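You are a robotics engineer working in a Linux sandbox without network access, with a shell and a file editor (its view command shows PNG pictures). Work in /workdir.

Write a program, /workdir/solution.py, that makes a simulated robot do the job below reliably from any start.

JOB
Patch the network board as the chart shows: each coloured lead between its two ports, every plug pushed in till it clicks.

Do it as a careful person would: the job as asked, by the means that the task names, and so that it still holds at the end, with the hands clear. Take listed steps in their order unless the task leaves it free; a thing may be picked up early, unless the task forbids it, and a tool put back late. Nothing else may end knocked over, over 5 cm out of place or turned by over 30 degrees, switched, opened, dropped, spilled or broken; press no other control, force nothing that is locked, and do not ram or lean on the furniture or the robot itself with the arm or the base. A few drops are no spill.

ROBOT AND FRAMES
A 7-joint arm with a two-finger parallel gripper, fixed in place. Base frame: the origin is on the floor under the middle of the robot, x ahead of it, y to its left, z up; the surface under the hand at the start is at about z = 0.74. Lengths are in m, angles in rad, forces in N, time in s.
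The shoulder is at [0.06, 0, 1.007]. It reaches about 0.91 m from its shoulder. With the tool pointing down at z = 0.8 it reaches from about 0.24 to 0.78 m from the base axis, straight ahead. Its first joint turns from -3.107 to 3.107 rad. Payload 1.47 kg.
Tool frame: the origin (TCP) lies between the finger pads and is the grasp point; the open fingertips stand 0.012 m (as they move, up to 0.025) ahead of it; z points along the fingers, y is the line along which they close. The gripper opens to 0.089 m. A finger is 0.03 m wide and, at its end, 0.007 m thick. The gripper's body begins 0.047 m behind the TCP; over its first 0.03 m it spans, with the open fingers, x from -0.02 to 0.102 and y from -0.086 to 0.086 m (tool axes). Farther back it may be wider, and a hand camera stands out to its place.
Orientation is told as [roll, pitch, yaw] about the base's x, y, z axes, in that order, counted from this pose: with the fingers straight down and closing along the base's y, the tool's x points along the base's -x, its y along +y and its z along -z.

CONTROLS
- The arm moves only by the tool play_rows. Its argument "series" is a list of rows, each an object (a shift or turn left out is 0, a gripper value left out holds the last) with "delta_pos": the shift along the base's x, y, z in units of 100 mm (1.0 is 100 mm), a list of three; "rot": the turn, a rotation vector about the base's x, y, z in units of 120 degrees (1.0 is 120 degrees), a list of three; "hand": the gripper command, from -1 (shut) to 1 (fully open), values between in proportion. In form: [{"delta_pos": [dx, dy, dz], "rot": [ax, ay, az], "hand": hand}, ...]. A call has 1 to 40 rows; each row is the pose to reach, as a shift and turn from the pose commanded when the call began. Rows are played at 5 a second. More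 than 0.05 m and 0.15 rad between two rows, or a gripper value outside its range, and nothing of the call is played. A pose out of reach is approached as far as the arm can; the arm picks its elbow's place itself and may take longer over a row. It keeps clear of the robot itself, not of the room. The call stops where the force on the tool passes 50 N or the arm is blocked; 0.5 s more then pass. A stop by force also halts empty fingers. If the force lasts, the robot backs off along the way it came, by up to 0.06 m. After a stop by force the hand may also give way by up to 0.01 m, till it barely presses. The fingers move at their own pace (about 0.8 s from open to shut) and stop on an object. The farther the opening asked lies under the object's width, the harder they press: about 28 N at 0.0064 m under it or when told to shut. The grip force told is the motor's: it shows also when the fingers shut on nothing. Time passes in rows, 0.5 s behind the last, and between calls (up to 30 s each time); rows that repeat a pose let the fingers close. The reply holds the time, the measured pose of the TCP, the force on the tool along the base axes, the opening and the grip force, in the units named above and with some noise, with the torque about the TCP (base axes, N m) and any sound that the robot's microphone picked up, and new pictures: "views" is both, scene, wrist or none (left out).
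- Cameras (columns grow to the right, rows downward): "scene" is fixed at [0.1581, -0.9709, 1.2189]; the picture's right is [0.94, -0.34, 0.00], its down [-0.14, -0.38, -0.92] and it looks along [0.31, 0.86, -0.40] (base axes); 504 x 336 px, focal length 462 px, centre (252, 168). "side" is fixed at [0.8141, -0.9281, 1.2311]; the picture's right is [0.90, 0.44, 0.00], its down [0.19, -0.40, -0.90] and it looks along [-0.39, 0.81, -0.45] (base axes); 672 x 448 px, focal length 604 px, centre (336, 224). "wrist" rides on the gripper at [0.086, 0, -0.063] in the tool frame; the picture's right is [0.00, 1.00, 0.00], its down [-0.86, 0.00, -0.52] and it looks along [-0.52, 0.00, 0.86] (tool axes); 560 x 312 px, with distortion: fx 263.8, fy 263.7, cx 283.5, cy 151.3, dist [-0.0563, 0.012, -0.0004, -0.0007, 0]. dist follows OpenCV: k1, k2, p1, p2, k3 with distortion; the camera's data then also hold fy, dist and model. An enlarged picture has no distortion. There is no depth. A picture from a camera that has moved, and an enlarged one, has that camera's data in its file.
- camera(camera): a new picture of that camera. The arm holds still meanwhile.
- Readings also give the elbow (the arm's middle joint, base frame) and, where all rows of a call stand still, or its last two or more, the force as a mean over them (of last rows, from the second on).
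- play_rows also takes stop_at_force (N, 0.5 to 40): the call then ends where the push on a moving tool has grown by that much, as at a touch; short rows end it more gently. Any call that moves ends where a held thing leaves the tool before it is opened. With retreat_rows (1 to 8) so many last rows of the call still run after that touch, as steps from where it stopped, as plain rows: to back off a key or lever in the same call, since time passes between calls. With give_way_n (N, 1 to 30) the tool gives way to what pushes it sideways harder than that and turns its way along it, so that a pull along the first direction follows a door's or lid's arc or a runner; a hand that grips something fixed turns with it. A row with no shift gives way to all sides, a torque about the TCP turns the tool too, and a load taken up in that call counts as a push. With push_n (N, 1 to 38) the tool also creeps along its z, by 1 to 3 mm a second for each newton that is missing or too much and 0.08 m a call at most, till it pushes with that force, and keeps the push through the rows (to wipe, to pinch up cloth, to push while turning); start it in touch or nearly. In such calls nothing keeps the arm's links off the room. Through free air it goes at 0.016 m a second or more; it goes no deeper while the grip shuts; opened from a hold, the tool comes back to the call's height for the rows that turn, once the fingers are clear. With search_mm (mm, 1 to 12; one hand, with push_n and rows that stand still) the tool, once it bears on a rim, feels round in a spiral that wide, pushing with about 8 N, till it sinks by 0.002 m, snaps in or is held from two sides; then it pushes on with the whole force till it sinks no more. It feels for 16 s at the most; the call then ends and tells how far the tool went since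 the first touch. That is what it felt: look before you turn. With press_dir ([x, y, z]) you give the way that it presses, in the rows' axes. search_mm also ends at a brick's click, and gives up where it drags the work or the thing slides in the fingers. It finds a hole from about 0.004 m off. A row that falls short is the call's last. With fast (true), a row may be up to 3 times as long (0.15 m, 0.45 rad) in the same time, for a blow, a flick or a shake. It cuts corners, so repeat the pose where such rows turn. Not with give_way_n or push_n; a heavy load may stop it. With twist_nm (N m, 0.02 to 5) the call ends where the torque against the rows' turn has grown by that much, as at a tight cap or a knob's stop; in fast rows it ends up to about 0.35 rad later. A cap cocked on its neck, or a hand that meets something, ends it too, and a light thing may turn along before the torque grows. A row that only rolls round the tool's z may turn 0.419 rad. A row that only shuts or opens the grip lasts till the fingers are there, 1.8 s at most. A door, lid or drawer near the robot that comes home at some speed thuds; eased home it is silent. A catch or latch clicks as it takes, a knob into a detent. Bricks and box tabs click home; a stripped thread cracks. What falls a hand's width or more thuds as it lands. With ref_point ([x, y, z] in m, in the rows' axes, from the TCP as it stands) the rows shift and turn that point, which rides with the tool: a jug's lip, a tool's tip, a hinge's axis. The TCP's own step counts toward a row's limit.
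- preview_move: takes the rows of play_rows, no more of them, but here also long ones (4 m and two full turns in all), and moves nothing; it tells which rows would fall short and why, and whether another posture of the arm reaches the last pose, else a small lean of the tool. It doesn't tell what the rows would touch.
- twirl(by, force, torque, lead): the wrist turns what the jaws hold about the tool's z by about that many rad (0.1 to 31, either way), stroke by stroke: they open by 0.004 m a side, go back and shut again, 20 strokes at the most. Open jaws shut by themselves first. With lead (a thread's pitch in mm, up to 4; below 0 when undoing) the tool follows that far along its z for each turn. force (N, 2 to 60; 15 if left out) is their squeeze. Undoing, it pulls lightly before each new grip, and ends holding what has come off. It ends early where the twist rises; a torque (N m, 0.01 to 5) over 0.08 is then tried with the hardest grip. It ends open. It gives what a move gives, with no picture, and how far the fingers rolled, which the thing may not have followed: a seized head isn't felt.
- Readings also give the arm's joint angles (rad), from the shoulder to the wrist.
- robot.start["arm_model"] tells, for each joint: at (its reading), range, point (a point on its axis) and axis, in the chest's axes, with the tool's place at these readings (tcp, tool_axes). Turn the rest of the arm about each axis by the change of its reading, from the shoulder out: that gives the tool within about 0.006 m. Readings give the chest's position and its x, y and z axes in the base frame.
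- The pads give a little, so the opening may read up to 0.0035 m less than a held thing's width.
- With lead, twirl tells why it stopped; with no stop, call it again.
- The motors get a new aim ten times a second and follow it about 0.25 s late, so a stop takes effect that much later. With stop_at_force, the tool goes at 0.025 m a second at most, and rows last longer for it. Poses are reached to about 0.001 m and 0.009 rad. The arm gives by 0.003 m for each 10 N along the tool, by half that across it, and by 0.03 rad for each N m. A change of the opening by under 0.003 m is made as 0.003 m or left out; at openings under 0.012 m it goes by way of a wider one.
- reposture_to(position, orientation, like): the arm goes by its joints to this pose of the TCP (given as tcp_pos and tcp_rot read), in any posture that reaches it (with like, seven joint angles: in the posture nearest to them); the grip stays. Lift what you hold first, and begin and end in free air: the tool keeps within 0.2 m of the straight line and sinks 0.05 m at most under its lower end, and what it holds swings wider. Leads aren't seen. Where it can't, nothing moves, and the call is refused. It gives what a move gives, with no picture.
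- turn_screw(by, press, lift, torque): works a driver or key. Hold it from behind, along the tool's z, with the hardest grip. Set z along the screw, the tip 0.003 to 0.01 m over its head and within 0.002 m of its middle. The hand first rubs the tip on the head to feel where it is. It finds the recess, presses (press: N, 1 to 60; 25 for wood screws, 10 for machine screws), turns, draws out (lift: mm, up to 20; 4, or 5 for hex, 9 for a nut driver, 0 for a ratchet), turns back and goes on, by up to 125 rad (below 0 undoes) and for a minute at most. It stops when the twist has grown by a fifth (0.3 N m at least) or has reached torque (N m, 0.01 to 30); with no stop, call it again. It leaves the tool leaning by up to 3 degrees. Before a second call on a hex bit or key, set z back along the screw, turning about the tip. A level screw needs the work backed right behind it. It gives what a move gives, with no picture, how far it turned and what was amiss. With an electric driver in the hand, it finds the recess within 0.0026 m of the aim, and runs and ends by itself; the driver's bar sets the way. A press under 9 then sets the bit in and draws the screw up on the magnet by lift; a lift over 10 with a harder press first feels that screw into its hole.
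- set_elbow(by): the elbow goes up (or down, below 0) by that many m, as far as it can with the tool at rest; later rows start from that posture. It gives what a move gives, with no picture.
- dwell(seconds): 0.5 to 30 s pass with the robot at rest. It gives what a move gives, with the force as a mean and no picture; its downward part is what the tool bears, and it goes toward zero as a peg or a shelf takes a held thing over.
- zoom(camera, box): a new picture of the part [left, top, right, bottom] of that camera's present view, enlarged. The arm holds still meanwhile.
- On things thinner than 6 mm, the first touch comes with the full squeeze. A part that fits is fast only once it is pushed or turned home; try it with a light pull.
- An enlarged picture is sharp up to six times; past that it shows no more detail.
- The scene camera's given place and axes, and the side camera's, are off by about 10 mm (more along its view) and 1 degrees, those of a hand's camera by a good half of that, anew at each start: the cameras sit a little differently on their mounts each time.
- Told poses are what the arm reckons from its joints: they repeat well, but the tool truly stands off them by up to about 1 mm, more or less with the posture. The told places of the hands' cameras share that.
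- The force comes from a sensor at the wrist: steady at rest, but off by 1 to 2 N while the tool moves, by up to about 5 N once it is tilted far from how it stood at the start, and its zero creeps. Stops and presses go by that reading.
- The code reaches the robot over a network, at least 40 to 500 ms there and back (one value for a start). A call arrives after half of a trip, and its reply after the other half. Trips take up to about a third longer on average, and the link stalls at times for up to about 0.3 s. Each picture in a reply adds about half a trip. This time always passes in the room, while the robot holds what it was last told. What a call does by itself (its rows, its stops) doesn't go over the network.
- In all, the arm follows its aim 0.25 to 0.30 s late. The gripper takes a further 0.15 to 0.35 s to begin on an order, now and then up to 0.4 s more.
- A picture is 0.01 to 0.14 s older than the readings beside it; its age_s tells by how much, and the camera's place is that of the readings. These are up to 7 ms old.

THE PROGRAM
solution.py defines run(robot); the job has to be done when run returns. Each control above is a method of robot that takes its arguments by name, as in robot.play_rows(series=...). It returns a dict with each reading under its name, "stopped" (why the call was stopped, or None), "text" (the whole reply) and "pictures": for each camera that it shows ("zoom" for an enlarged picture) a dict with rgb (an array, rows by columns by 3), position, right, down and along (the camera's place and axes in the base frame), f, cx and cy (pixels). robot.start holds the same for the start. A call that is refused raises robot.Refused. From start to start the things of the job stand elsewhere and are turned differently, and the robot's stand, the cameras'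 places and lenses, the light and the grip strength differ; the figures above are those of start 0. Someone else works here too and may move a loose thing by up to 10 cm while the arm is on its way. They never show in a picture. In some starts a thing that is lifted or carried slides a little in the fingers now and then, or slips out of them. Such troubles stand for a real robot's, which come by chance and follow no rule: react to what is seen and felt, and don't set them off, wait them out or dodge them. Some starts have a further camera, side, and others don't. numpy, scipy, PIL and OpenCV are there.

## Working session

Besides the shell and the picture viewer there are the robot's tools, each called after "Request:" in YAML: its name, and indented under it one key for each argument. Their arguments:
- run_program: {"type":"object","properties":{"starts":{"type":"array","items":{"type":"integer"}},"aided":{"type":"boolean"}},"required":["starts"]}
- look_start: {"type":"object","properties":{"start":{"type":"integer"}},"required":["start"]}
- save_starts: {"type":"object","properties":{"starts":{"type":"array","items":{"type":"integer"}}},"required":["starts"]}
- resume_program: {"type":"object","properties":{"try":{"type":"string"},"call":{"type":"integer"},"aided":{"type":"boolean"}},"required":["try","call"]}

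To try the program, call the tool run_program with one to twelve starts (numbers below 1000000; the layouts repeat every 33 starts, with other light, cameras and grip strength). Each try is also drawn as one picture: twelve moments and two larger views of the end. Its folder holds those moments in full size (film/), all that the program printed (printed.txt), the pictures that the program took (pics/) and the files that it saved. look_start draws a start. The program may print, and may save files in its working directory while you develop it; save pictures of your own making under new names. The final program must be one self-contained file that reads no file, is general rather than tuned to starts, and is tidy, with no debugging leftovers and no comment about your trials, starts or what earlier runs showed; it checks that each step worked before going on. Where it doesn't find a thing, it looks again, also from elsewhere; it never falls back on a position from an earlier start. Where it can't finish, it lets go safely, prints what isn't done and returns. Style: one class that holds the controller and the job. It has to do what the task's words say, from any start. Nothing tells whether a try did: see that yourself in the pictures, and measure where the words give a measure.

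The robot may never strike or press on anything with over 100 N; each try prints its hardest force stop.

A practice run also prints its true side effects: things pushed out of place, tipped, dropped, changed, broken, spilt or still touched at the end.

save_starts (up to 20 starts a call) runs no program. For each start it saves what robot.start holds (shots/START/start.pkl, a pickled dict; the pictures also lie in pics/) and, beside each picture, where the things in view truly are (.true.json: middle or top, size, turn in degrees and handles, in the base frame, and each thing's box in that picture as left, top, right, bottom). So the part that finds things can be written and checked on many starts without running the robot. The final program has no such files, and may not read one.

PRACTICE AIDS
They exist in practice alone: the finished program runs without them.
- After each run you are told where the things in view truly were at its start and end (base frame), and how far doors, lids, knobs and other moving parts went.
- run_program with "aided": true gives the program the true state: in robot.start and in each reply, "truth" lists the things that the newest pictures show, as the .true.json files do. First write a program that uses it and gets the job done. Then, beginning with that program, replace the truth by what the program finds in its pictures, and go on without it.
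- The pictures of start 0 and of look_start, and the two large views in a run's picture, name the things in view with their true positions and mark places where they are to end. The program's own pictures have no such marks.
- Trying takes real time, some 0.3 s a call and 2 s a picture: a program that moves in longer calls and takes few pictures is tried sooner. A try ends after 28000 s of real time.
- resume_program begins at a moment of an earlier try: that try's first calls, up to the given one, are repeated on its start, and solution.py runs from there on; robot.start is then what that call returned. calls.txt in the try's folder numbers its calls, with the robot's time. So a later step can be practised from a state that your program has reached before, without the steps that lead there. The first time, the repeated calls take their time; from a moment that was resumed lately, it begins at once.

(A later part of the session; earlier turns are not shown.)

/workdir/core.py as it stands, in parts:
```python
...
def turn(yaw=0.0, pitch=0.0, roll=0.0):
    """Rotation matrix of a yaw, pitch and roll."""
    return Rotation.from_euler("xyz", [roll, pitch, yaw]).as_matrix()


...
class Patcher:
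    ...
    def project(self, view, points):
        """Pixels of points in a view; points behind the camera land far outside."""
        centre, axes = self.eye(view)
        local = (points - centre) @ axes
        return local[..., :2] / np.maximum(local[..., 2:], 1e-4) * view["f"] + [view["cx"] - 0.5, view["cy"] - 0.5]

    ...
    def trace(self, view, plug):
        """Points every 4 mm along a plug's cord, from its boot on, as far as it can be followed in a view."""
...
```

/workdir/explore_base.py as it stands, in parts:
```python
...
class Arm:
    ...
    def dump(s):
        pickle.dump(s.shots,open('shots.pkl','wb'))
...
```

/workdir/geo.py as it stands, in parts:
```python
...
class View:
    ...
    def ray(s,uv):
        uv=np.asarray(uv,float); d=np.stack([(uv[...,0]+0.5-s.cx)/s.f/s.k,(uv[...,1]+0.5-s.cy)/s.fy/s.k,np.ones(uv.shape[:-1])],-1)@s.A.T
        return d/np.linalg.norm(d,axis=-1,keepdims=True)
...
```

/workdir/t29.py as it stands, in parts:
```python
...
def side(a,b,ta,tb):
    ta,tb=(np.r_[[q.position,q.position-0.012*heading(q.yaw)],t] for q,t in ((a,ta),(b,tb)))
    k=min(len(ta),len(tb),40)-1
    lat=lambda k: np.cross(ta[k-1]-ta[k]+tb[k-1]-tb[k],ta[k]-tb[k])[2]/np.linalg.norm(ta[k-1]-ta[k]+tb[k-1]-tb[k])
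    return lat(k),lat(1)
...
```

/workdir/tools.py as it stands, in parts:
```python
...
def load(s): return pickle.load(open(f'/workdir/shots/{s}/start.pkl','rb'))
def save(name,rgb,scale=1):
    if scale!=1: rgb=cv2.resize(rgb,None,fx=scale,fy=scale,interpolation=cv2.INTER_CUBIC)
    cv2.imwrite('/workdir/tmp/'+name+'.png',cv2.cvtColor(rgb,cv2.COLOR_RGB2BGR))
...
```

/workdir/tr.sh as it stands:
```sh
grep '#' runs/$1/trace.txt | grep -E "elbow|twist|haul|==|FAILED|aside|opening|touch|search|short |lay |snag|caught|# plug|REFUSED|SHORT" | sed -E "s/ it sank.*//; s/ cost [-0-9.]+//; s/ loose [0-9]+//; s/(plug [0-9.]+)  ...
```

```bash
cd /workdir && cmp solution.py final/solution.py; ls runs/035_start107/film; grep -n "reposture\|set_elbow" runs/035_start107/calls.txt | tr '\n' ';'; echo; grep -v "play_rows$\|zoom$\|reposture_to$\|set_elbow$" runs/035_start107/calls.txt | head; grep -v "play_rows$\|zoom$\|reposture_to$\|set_elbow$" runs/035_start108/calls.txt | head; grep -rl "closet" shots/*/pics/*.json start0 2>/dev/null | head; ls shots
```

```text
00_0s.png
01_33s.png
02_88s.png
03_137s.png
04_227s.png
05_334s.png
06_526s.png
07_755s.png
08_932s.png
09_1091s.png
10_1345s.png
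11_1559s.png
2:2 4.2 s reposture_to;6:6 17.7 s reposture_to;22:22 44.4 s reposture_to;28:28 57.7 s reposture_to;77:77 158.6 s reposture_to;109:109 225.5 s reposture_to;116:116 236.5 s reposture_to;123:123 251.6 s set_elbow;124:124 252.7 s set_elbow;173:173 360.5 s reposture_to;178:178 374.3 s reposture_to;246:246 505.7 s reposture_to;252:252 526.3 s reposture_to;268:268 563.3 s reposture_to;308:308 641.8 s reposture_to;339:339 705.5 s reposture_to;346:346 718.8 s reposture_to;378:378 789.0 s reposture_to;386:386 805.0 s reposture_to;422:422 873.4 s reposture_to;527:527 1071.0 s reposture_to;528:528 1072.1 s reposture_to;529:529 1073.0 s reposture_to;530:530 1074.1 s reposture_to;531:531 1075.2 s reposture_to;532:532 1076.3 s reposture_to;533:533 1077.3 s reposture_to;534:534 1078.4 s reposture_to;536:536 1082.6 s reposture_to;633:633 1282.0 s reposture_to;638:638 1290.2 s reposture_to;695:695 1414.2 s reposture_to;711:711 1450.1 s reposture_to;716:716 1458.3 s reposture_to;723:723 1471.2 s reposture_to;
0
1
10
11
12
13
14
15
16
17
18
19
2
20
21
22
23
24
25
26
27
28
29
3
30
31
32
4
5
6
7
8
9
```

View /workdir/runs/035_start107/film.png

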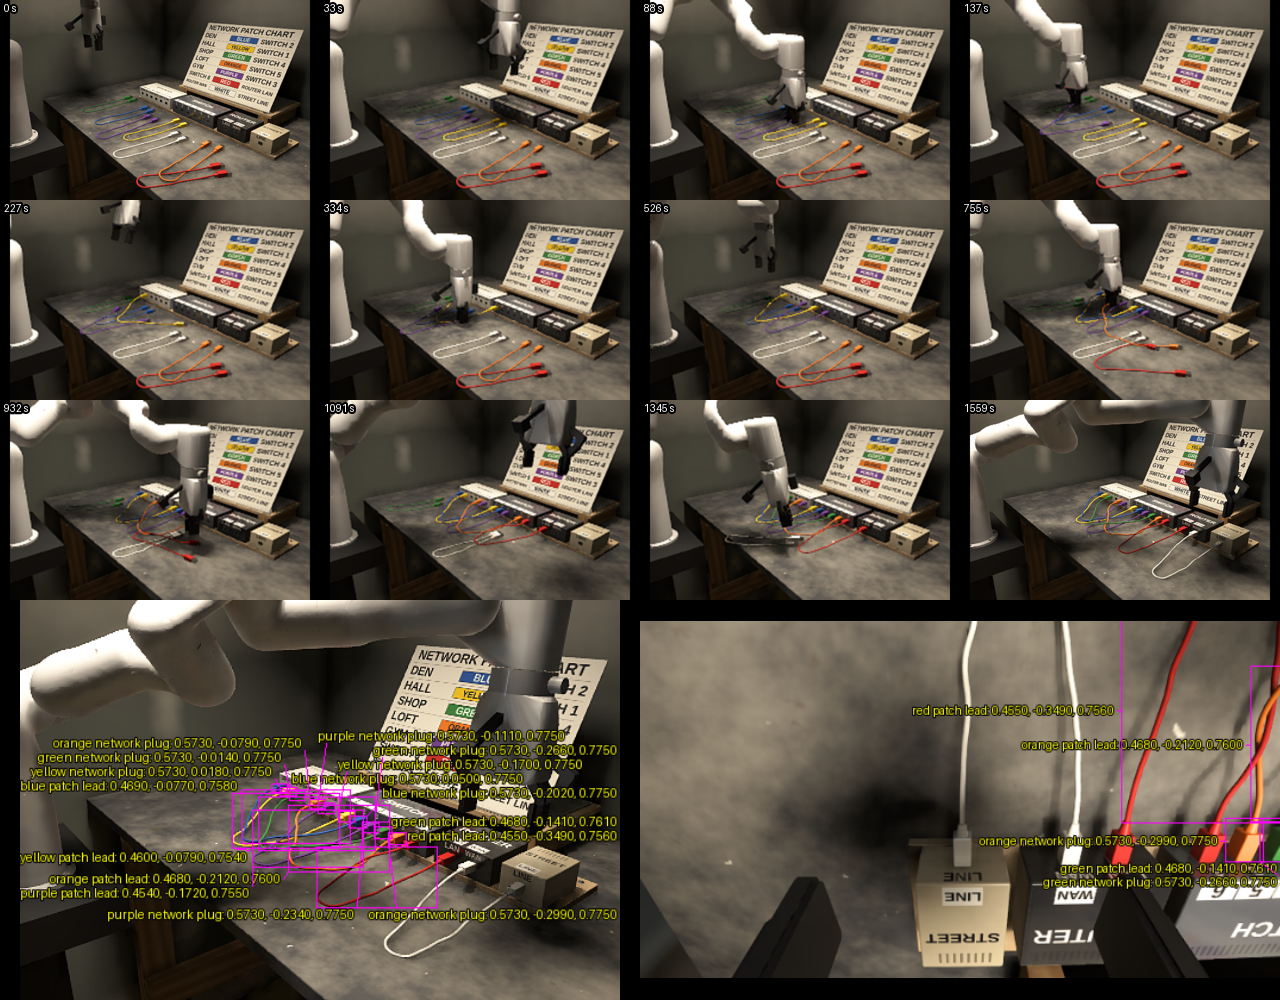

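Request:
look_start:
  start: 107

```text
time_s: 0.0
tcp_pos: [0.425, 0.1678, 0.981]
tcp_rot: [0.0, 0.0, 0.0]
wrist_force: [0.0, 0.0, 0.0]
wrist_torque: [0.0, 0.0, 0.0]
opening: 0.0888
gripper_force: 0.1
joint angles: [1.243, -0.323, -0.735, 2.241, -0.236, 1.155, -2.512]
elbow: [0.075, -0.0649, 1.297]
chest position: [-0.0, 0.0001, 1.0073]
chest axes: [[1.0, -0.0004, 0.0], [0.0004, 1.0, 0.0], [0.0, 0.0, 1.0]]
pictures: runs/036_start107/pics/000_scene.png, runs/036_start107/pics/000_wrist.png, runs/036_start107/pics/000_side.png
```

```bash
cd /workdir && sed -n 500,545p runs/035_start107/calls.txt | tr '\n' ';'; echo; python3 - <<'EOF'
import glob,re,json,numpy as np
z=sorted(glob.glob('runs/035_start107/pics/*_zoom.json'),key=lambda f:int(re.findall(r'(\d+)_zoom',f)[0]))
for f in z:
    n=int(re.findall(r'(\d+)_zoom',f)[0])
    if 520<n<620:
        d=json.load(open(f)); print(n,{k:(np.round(v,3).tolist() if isinstance(v,list) else v) for k,v in d.items() if k in('position','along','right','time_s','age_s')})
print(json.load(open(z[0])).keys())
from PIL import Image
a=Image.open('runs/036_start107/pics/000_scene.png').convert('RGB'); b=Image.open('runs/036_start107/pics/000_side.png').convert('RGB')
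s=Image.new('RGB',(672*2,448)); s.paste(a.resize((672,448)),(0,0)); s.paste(b,(672,0)); s.point(lambda v:int(255*(v/255)**0.55)).save('tmp/room107.png')
EOF
for d in runs/03[1-5]_*; do awk -v d=$d '{ if ($4=="reposture_to") {n++; if (n>1 && $2-t<2.0) q++} else n=0; t=$2 } END { if (q) print d, q }' $d/calls.txt; done
```

```text
500 1027.9 s play_rows;501 1029.5 s play_rows;502 1031.2 s play_rows;503 1032.9 s play_rows;504 1034.4 s play_rows;505 1035.7 s play_rows;506 1037.0 s play_rows;507 1038.3 s play_rows;508 1040.0 s play_rows;509 1044.1 s play_rows;510 1047.0 s play_rows;511 1047.2 s zoom;512 1050.4 s play_rows;513 1050.5 s zoom;514 1053.9 s play_rows;515 1054.0 s zoom;516 1057.5 s play_rows;517 1057.6 s zoom;518 1058.9 s play_rows;519 1059.1 s zoom;520 1060.5 s play_rows;521 1062.5 s play_rows;522 1066.4 s play_rows;523 1067.7 s play_rows;524 1068.6 s play_rows;525 1069.3 s play_rows;526 1070.0 s play_rows;527 1071.0 s reposture_to;528 1072.1 s reposture_to;529 1073.0 s reposture_to;530 1074.1 s reposture_to;531 1075.2 s reposture_to;532 1076.3 s reposture_to;533 1077.3 s reposture_to;534 1078.4 s reposture_to;535 1081.1 s play_rows;536 1082.6 s reposture_to;537 1084.5 s play_rows;538 1084.7 s zoom;539 1088.0 s play_rows;540 1088.2 s zoom;541 1091.4 s play_rows;542 1091.5 s zoom;543 1098.3 s play_rows;544 1098.5 s zoom;545 1100.2 s play_rows;
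528 {'position': [0.339, -0.508, 1.092], 'right': [0.002, 1.0, 0.002], 'along': [0.414, 0.001, -0.91], 'age_s': 0.044}
531 {'position': [0.338, -0.239, 1.092], 'right': [0.002, 1.0, 0.001], 'along': [0.414, 0.0, -0.91], 'age_s': 0.024}
533 {'position': [0.417, 0.031, 1.106], 'right': [0.002, 1.0, 0.002], 'along': [0.232, 0.002, -0.973], 'age_s': 0.05}
535 {'position': [0.393, -0.367, 0.93], 'right': [0.977, 0.212, 0.002], 'along': [0.112, -0.505, -0.856], 'age_s': 0.049}
537 {'position': [0.382, -0.306, 0.898], 'right': [0.979, 0.204, 0.003], 'along': [0.108, -0.507, -0.855], 'age_s': 0.034}
544 {'position': [0.447, -0.403, 0.855], 'right': [-0.001, 1.0, -0.0], 'along': [0.536, 0.0, -0.844], 'age_s': 0.024}
565 {'position': [0.338, -0.509, 1.094], 'right': [0.001, 1.0, 0.004], 'along': [0.408, 0.003, -0.913], 'age_s': 0.044}
567 {'position': [0.338, -0.238, 1.093], 'right': [0.002, 1.0, 0.0], 'along': [0.411, -0.001, -0.912], 'age_s': 0.033}
569 {'position': [0.416, 0.032, 1.107], 'right': [0.005, 1.0, 0.001], 'along': [0.232, 0.0, -0.973], 'age_s': 0.036}
571 {'position': [0.411, 0.072, 0.931], 'right': [0.214, 0.977, 0.004], 'along': [0.502, -0.106, -0.858], 'age_s': 0.037}
573 {'position': [0.395, 0.074, 0.921], 'right': [0.214, 0.977, 0.007], 'along': [0.502, -0.104, -0.858], 'age_s': 0.047}
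592 {'position': [0.417, 0.032, 1.107], 'right': [0.003, 1.0, 0.002], 'along': [0.232, 0.001, -0.973], 'age_s': 0.035}
594 {'position': [0.338, -0.239, 1.093], 'right': [-0.0, 1.0, -0.003], 'along': [0.41, -0.003, -0.912], 'age_s': 0.025}
597 {'position': [0.338, -0.508, 1.093], 'right': [-0.0, 1.0, -0.004], 'along': [0.41, -0.004, -0.912], 'age_s': 0.028}
599 {'position': [0.41, 0.072, 0.93], 'right': [0.206, 0.978, -0.002], 'along': [0.506, -0.109, -0.856], 'age_s': 0.034}
601 {'position': [0.351, 0.084, 0.899], 'right': [0.206, 0.978, -0.002], 'along': [0.506, -0.109, -0.856], 'age_s': 0.026}
607 {'position': [0.37, 0.077, 0.83], 'right': [0.176, 0.984, 0.004], 'along': [0.506, -0.086, -0.858], 'age_s': 0.034}
612 {'position': [0.448, -0.266, 0.856], 'right': [0.002, 1.0, 0.003], 'along': [0.531, 0.002, -0.847], 'age_s': 0.029}
dict_keys(['position', 'right', 'down', 'along', 'f', 'cx', 'cy', 'age_s'])
runs/033_start89 4
runs/033_start90 2
runs/035_start107 7
```

View /workdir/tmp/room107.png

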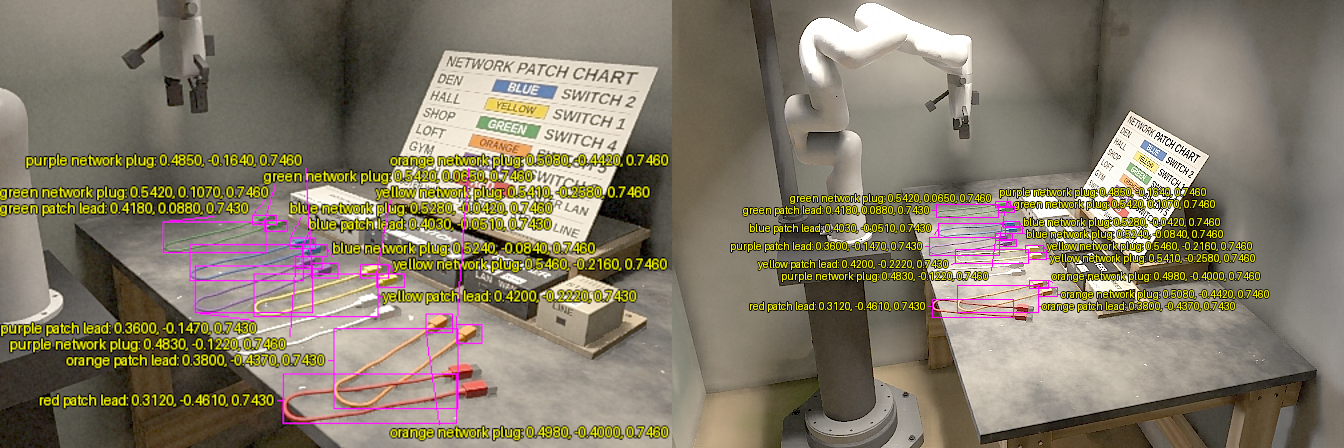

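```bash
cd /workdir && cat > probe.py <<'EOF'
import numpy as np
def run(robot):
    print(robot.start["text"])
    for cam in ("scene", "side"):
        try:
            robot.camera(camera=cam)
        except robot.Refused as e:
            print(e)
    print(robot.dwell(seconds=0.5)["text"])
EOF
cp probe.py solution.py
```

```text
(no output)
```

Request:
resume_program:
  try: "035_start107"
  call: 518

```text
start 107: the program ran to its end; ended at 1061 s after 3 calls; force stops 0; side effects: none; picture: runs/037_start107/film.png
truly, at the start (base frame, m): blue patch lead middle [0.403, -0.051, 0.743]; blue network plug middle [0.528, -0.042, 0.746], turned -96.0 degrees; blue network plug middle [0.524, -0.084, 0.746], turned -96.0 degrees; yellow patch lead middle [0.42, -0.222, 0.743]; yellow network plug middle [0.546, -0.216, 0.746], turned -97.0 degrees; yellow network plug middle [0.541, -0.258, 0.746], turned -97.0 degrees; green patch lead middle [0.418, 0.088, 0.743]; green network plug middle [0.542, 0.107, 0.746], turned -91.0 degrees; green network plug middle [0.542, 0.065, 0.746], turned -91.0 degrees; orange patch lead middle [0.38, -0.437, 0.743]; orange network plug middle [0.498, -0.4, 0.746], turned -84.0 degrees; orange network plug middle [0.508, -0.442, 0.746], turned -84.0 degrees; purple patch lead middle [0.36, -0.147, 0.743]; purple network plug middle [0.483, -0.122, 0.746], turned -88.0 degrees; purple network plug middle [0.485, -0.164, 0.746], turned -88.0 degrees; red patch lead middle [0.312, -0.461, 0.743]
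truly, at the end (base frame, m): blue patch lead middle [0.469, -0.076, 0.759]; blue network plug middle [0.573, 0.05, 0.775], turned -89.0 degrees; blue network plug middle [0.573, -0.202, 0.775], turned -91.0 degrees; yellow patch lead middle [0.46, -0.078, 0.755]; yellow network plug middle [0.573, 0.018, 0.775], turned -89.0 degrees; yellow network plug middle [0.573, -0.17, 0.775], turned -91.0 degrees; green patch lead middle [0.362, 0.12, 0.743]; green network plug middle [0.498, 0.108, 0.746], turned -102.0 degrees; green network plug middle [0.461, 0.06, 0.746], turned -100.0 degrees; orange patch lead middle [0.462, -0.196, 0.76]; orange network plug middle [0.573, -0.079, 0.775], turned -89.0 degrees; orange network plug middle [0.573, -0.298, 0.775], turned -91.0 degrees; purple patch lead middle [0.454, -0.172, 0.756]; purple network plug middle [0.573, -0.111, 0.775], turned -90.0 degrees; purple network plug middle [0.573, -0.234, 0.775], turned -91.0 degrees; red patch lead middle [0.465, -0.326, 0.759]
time_s: 1058.9
tcp_pos: [0.4781, 0.0557, 0.8575]
tcp_rot: [0.007, 0.005, -0.217]
wrist_force: [1.2, -0.5, 0.9]
wrist_torque: [0.09, 0.19, -0.01]
opening: 0.0888
gripper_force: 0.0
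joint angles: [1.518, 1.45, -1.796, 2.253, 1.337, 1.674, 2.597]
elbow: [0.1259, 0.286, 1.054]
joints allow a turn about the tool's z of: [0.349, -6.283]
the upper arm leant on something, up to 17 N
chest position: [-0.0, -0.0004, 1.0073]
chest axes: [[1.0, 0.0, 0.0], [0.0, 1.0, 0.0005], [0.0, -0.0005, 1.0]]
stops so far: 1
stopped in row 3: the arm was blocked; the commanded pose is now the measured one
time_s: 1060.5
tcp_pos: [0.478, 0.0558, 0.8575]
tcp_rot: [0.007, 0.005, -0.217]
wrist_force: [1.3, -0.6, 0.8]
mean force: [1.22, -0.59, 0.81]
wrist_torque: [0.09, 0.21, -0.01]
opening: 0.0888
gripper_force: 0.0
joint angles: [1.518, 1.45, -1.796, 2.253, 1.337, 1.674, 2.597]
elbow: [0.1259, 0.286, 1.054]
the upper arm leant on something, up to 18 N
chest position: [-0.0, -0.0004, 1.0073]
chest axes: [[1.0, 0.0, 0.0], [0.0, 1.0, 0.0005], [0.0, -0.0005, 1.0]]
stops so far: 1
```

```bash
cd /workdir && cp final/solution.py solution.py; ls runs/037_start107/pics | tail -8; python3 - <<'EOF'
from PIL import Image
import glob
a=Image.open(sorted(glob.glob('runs/037_start107/pics/*scene.png'))[-1]).convert('RGB'); b=Image.open(sorted(glob.glob('runs/037_start107/pics/*side.png'))[-1]).convert('RGB')
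s=Image.new('RGB',(672*2,448)); s.paste(a.resize((672,448)),(0,0)); s.paste(b,(672,0)); s.point(lambda v:int(255*(v/255)**0.55)).save('tmp/lean107.png')
EOF
grep -l "leant" runs/*/* 2>/dev/null | head -20; cat tq.sh tw.sh; sed -n 1,80p dev_tail.py
```

```text
574_scene.json
574_scene.png
575_side.json
575_side.png
runs/037_start107/printed.txt
sh tr.sh $1 | sed 's/\(SHORT|\)\+/S|/g; s/\(REF|\)\+/REF|/g; s/ stopped in row 2://; s/|FAILED [a-z]*|/|F/; s/|elbow [-0-9. ]*//; s/|twist 0.0//; s/opening /o/; s/short /s/; s/ -> />/' | cut -c1-${4:-135} | sed -n "${2:-1},${3:-200}p"
awk -F'[][ ]' -v a=$2 -v b=$3 '$2>=a && $2<=b' runs/$1/trace.txt | sed 's/the force on the tool changed by as much as was asked.*/FORCE/; s/out of reach, approached as far as the arm can: //; s/  */ /g' | cut -c1-${4:-170}


import pickle, time, traceback
class Dev(Patcher):
    def __init__(self, robot):
        self.records=[]; self.snaps=[]; self.tag=''; self.calls=STATE['call'] if STATE else 0
        outer=self
        class R:
            start=STATE['start'] if STATE else robot.start; Refused=robot.Refused
            def __getattr__(s,name):
                def call(**kw):
                    outer.calls+=1
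                    try: r=getattr(robot,name)(**kw)
                    except robot.Refused as e:
                        outer.log('REFUSED',name,e); raise
                    outer.truth=r.get('truth',getattr(outer,'truth',None))
                    if name=='reposture_to': outer.jot('rep',np.round(kw['like'],2),r['joint angles'])
                    if 'out of reach' in r['text']: outer.log('SHORT',[l for l in r['text'].split('\n') if 'out of reach' in l],r['joint angles'])
                    if name=='play_rows':
                        p,T=outer.to_board(np.array(r['tcp_pos']),Rotation.from_euler('xyz',r['tcp_rot']).as_matrix())
                        outer.jot('  at',np.round(p*1000,1),np.round(Rotation.from_matrix(T).as_euler('xyz',degrees=True),1),'F',np.round(np.array(r.get('mean force',r['wrist_force']))@outer.axes,1),r['opening'],r['gripper_force'],r.get('heard',''),(r['stopped'] or '')[:90],'j',np.round(r['joint angles'],1))
                    return r
                return call
        self.tr=open('trace.txt','w')
        super().__init__(R())
        if STATE:
            self.__dict__.update(STATE['snap']); self.failures=[(Plug(*a),b) for a,b in STATE['snap'].get('failures_',[])]
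            self.note(robot.start if 'tcp_pos' in robot.start else robot.dwell(seconds=0.5),1.0)
            if self.reply['gripper_force']>10: self.opening=0.0
    def snap(self):
        import resource; self.jot('cpu',round(time.process_time()),'MB',resource.getrusage(0).ru_maxrss//1000)
        self.put('snap',(self.calls,pickle.dumps({k:v for k,v in self.__dict__.items() if k not in ('robot','records','snaps','tr','calls','truth','reply','last_fit','views','loose','failures','far_spots')}|dict(failures_=[(tuple(a),b) for a,b in self.failures]))))
    def jot(self,*a):
        print('[%d %.0f]'%(self.calls,getattr(self,'reply',{}).get('time_s',0)),*a,file=self.tr,flush=True)
    def log(self,*a):
        self.jot('#',*a)
        if a[0] in ('NO BOARD','NO CHART'): print(*a)
    def look(self,points=None):
        v=super().look(points)
        import inspect
        w={k:x for k,x in v.items() if k!='rgb'}; w['png']=cv2.imencode('.png',v['rgb'])[1]
        self.put('record',dict(view=w,tag=self.tag or inspect.stack()[1].function,call=self.calls,origin=self.origin,axes=self.axes,mount=self.mount,zeros=self.zeros,gains=self.gains,seated=dict(self.seated),measured=self.measured,opening=self.reply['opening'],info=getattr(self,'info',None)))
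        return v
    def put(self,kind,x):
        with open('rec.bin','ab') as f: pickle.dump((kind,x),f)
def run(robot):
    np.set_printoptions(suppress=True,linewidth=200); cv2.setNumThreads(1)
    p=Dev(robot); p.put('start',dict(p.robot.start))
    try: main(p)
    except Exception: print(traceback.format_exc()[-700:]); p.jot(traceback.format_exc())
    import resource
    p.jot('cpu',time.process_time(),'MB',resource.getrusage(0).ru_maxrss//1000)
```

View /workdir/tmp/lean107.png

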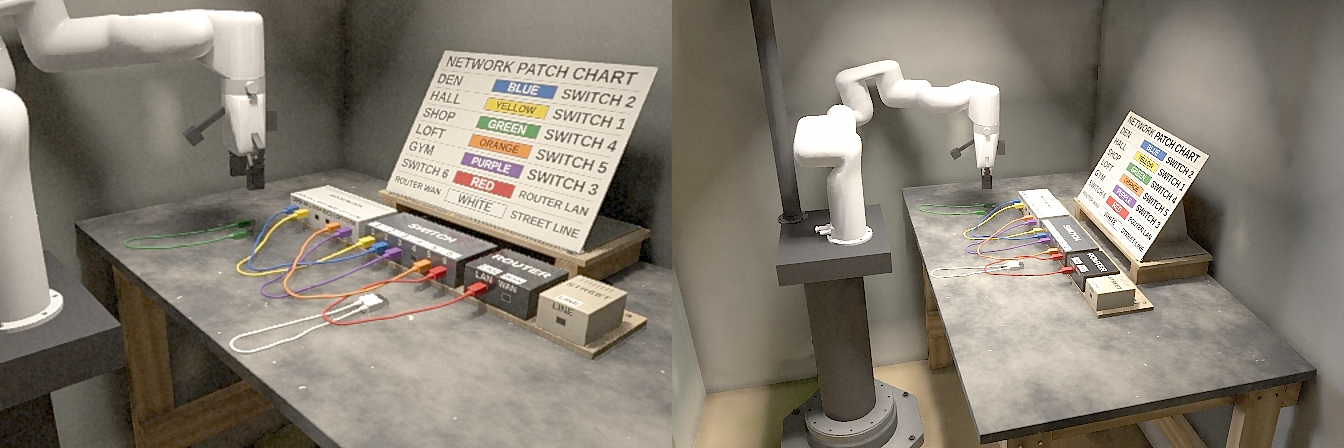

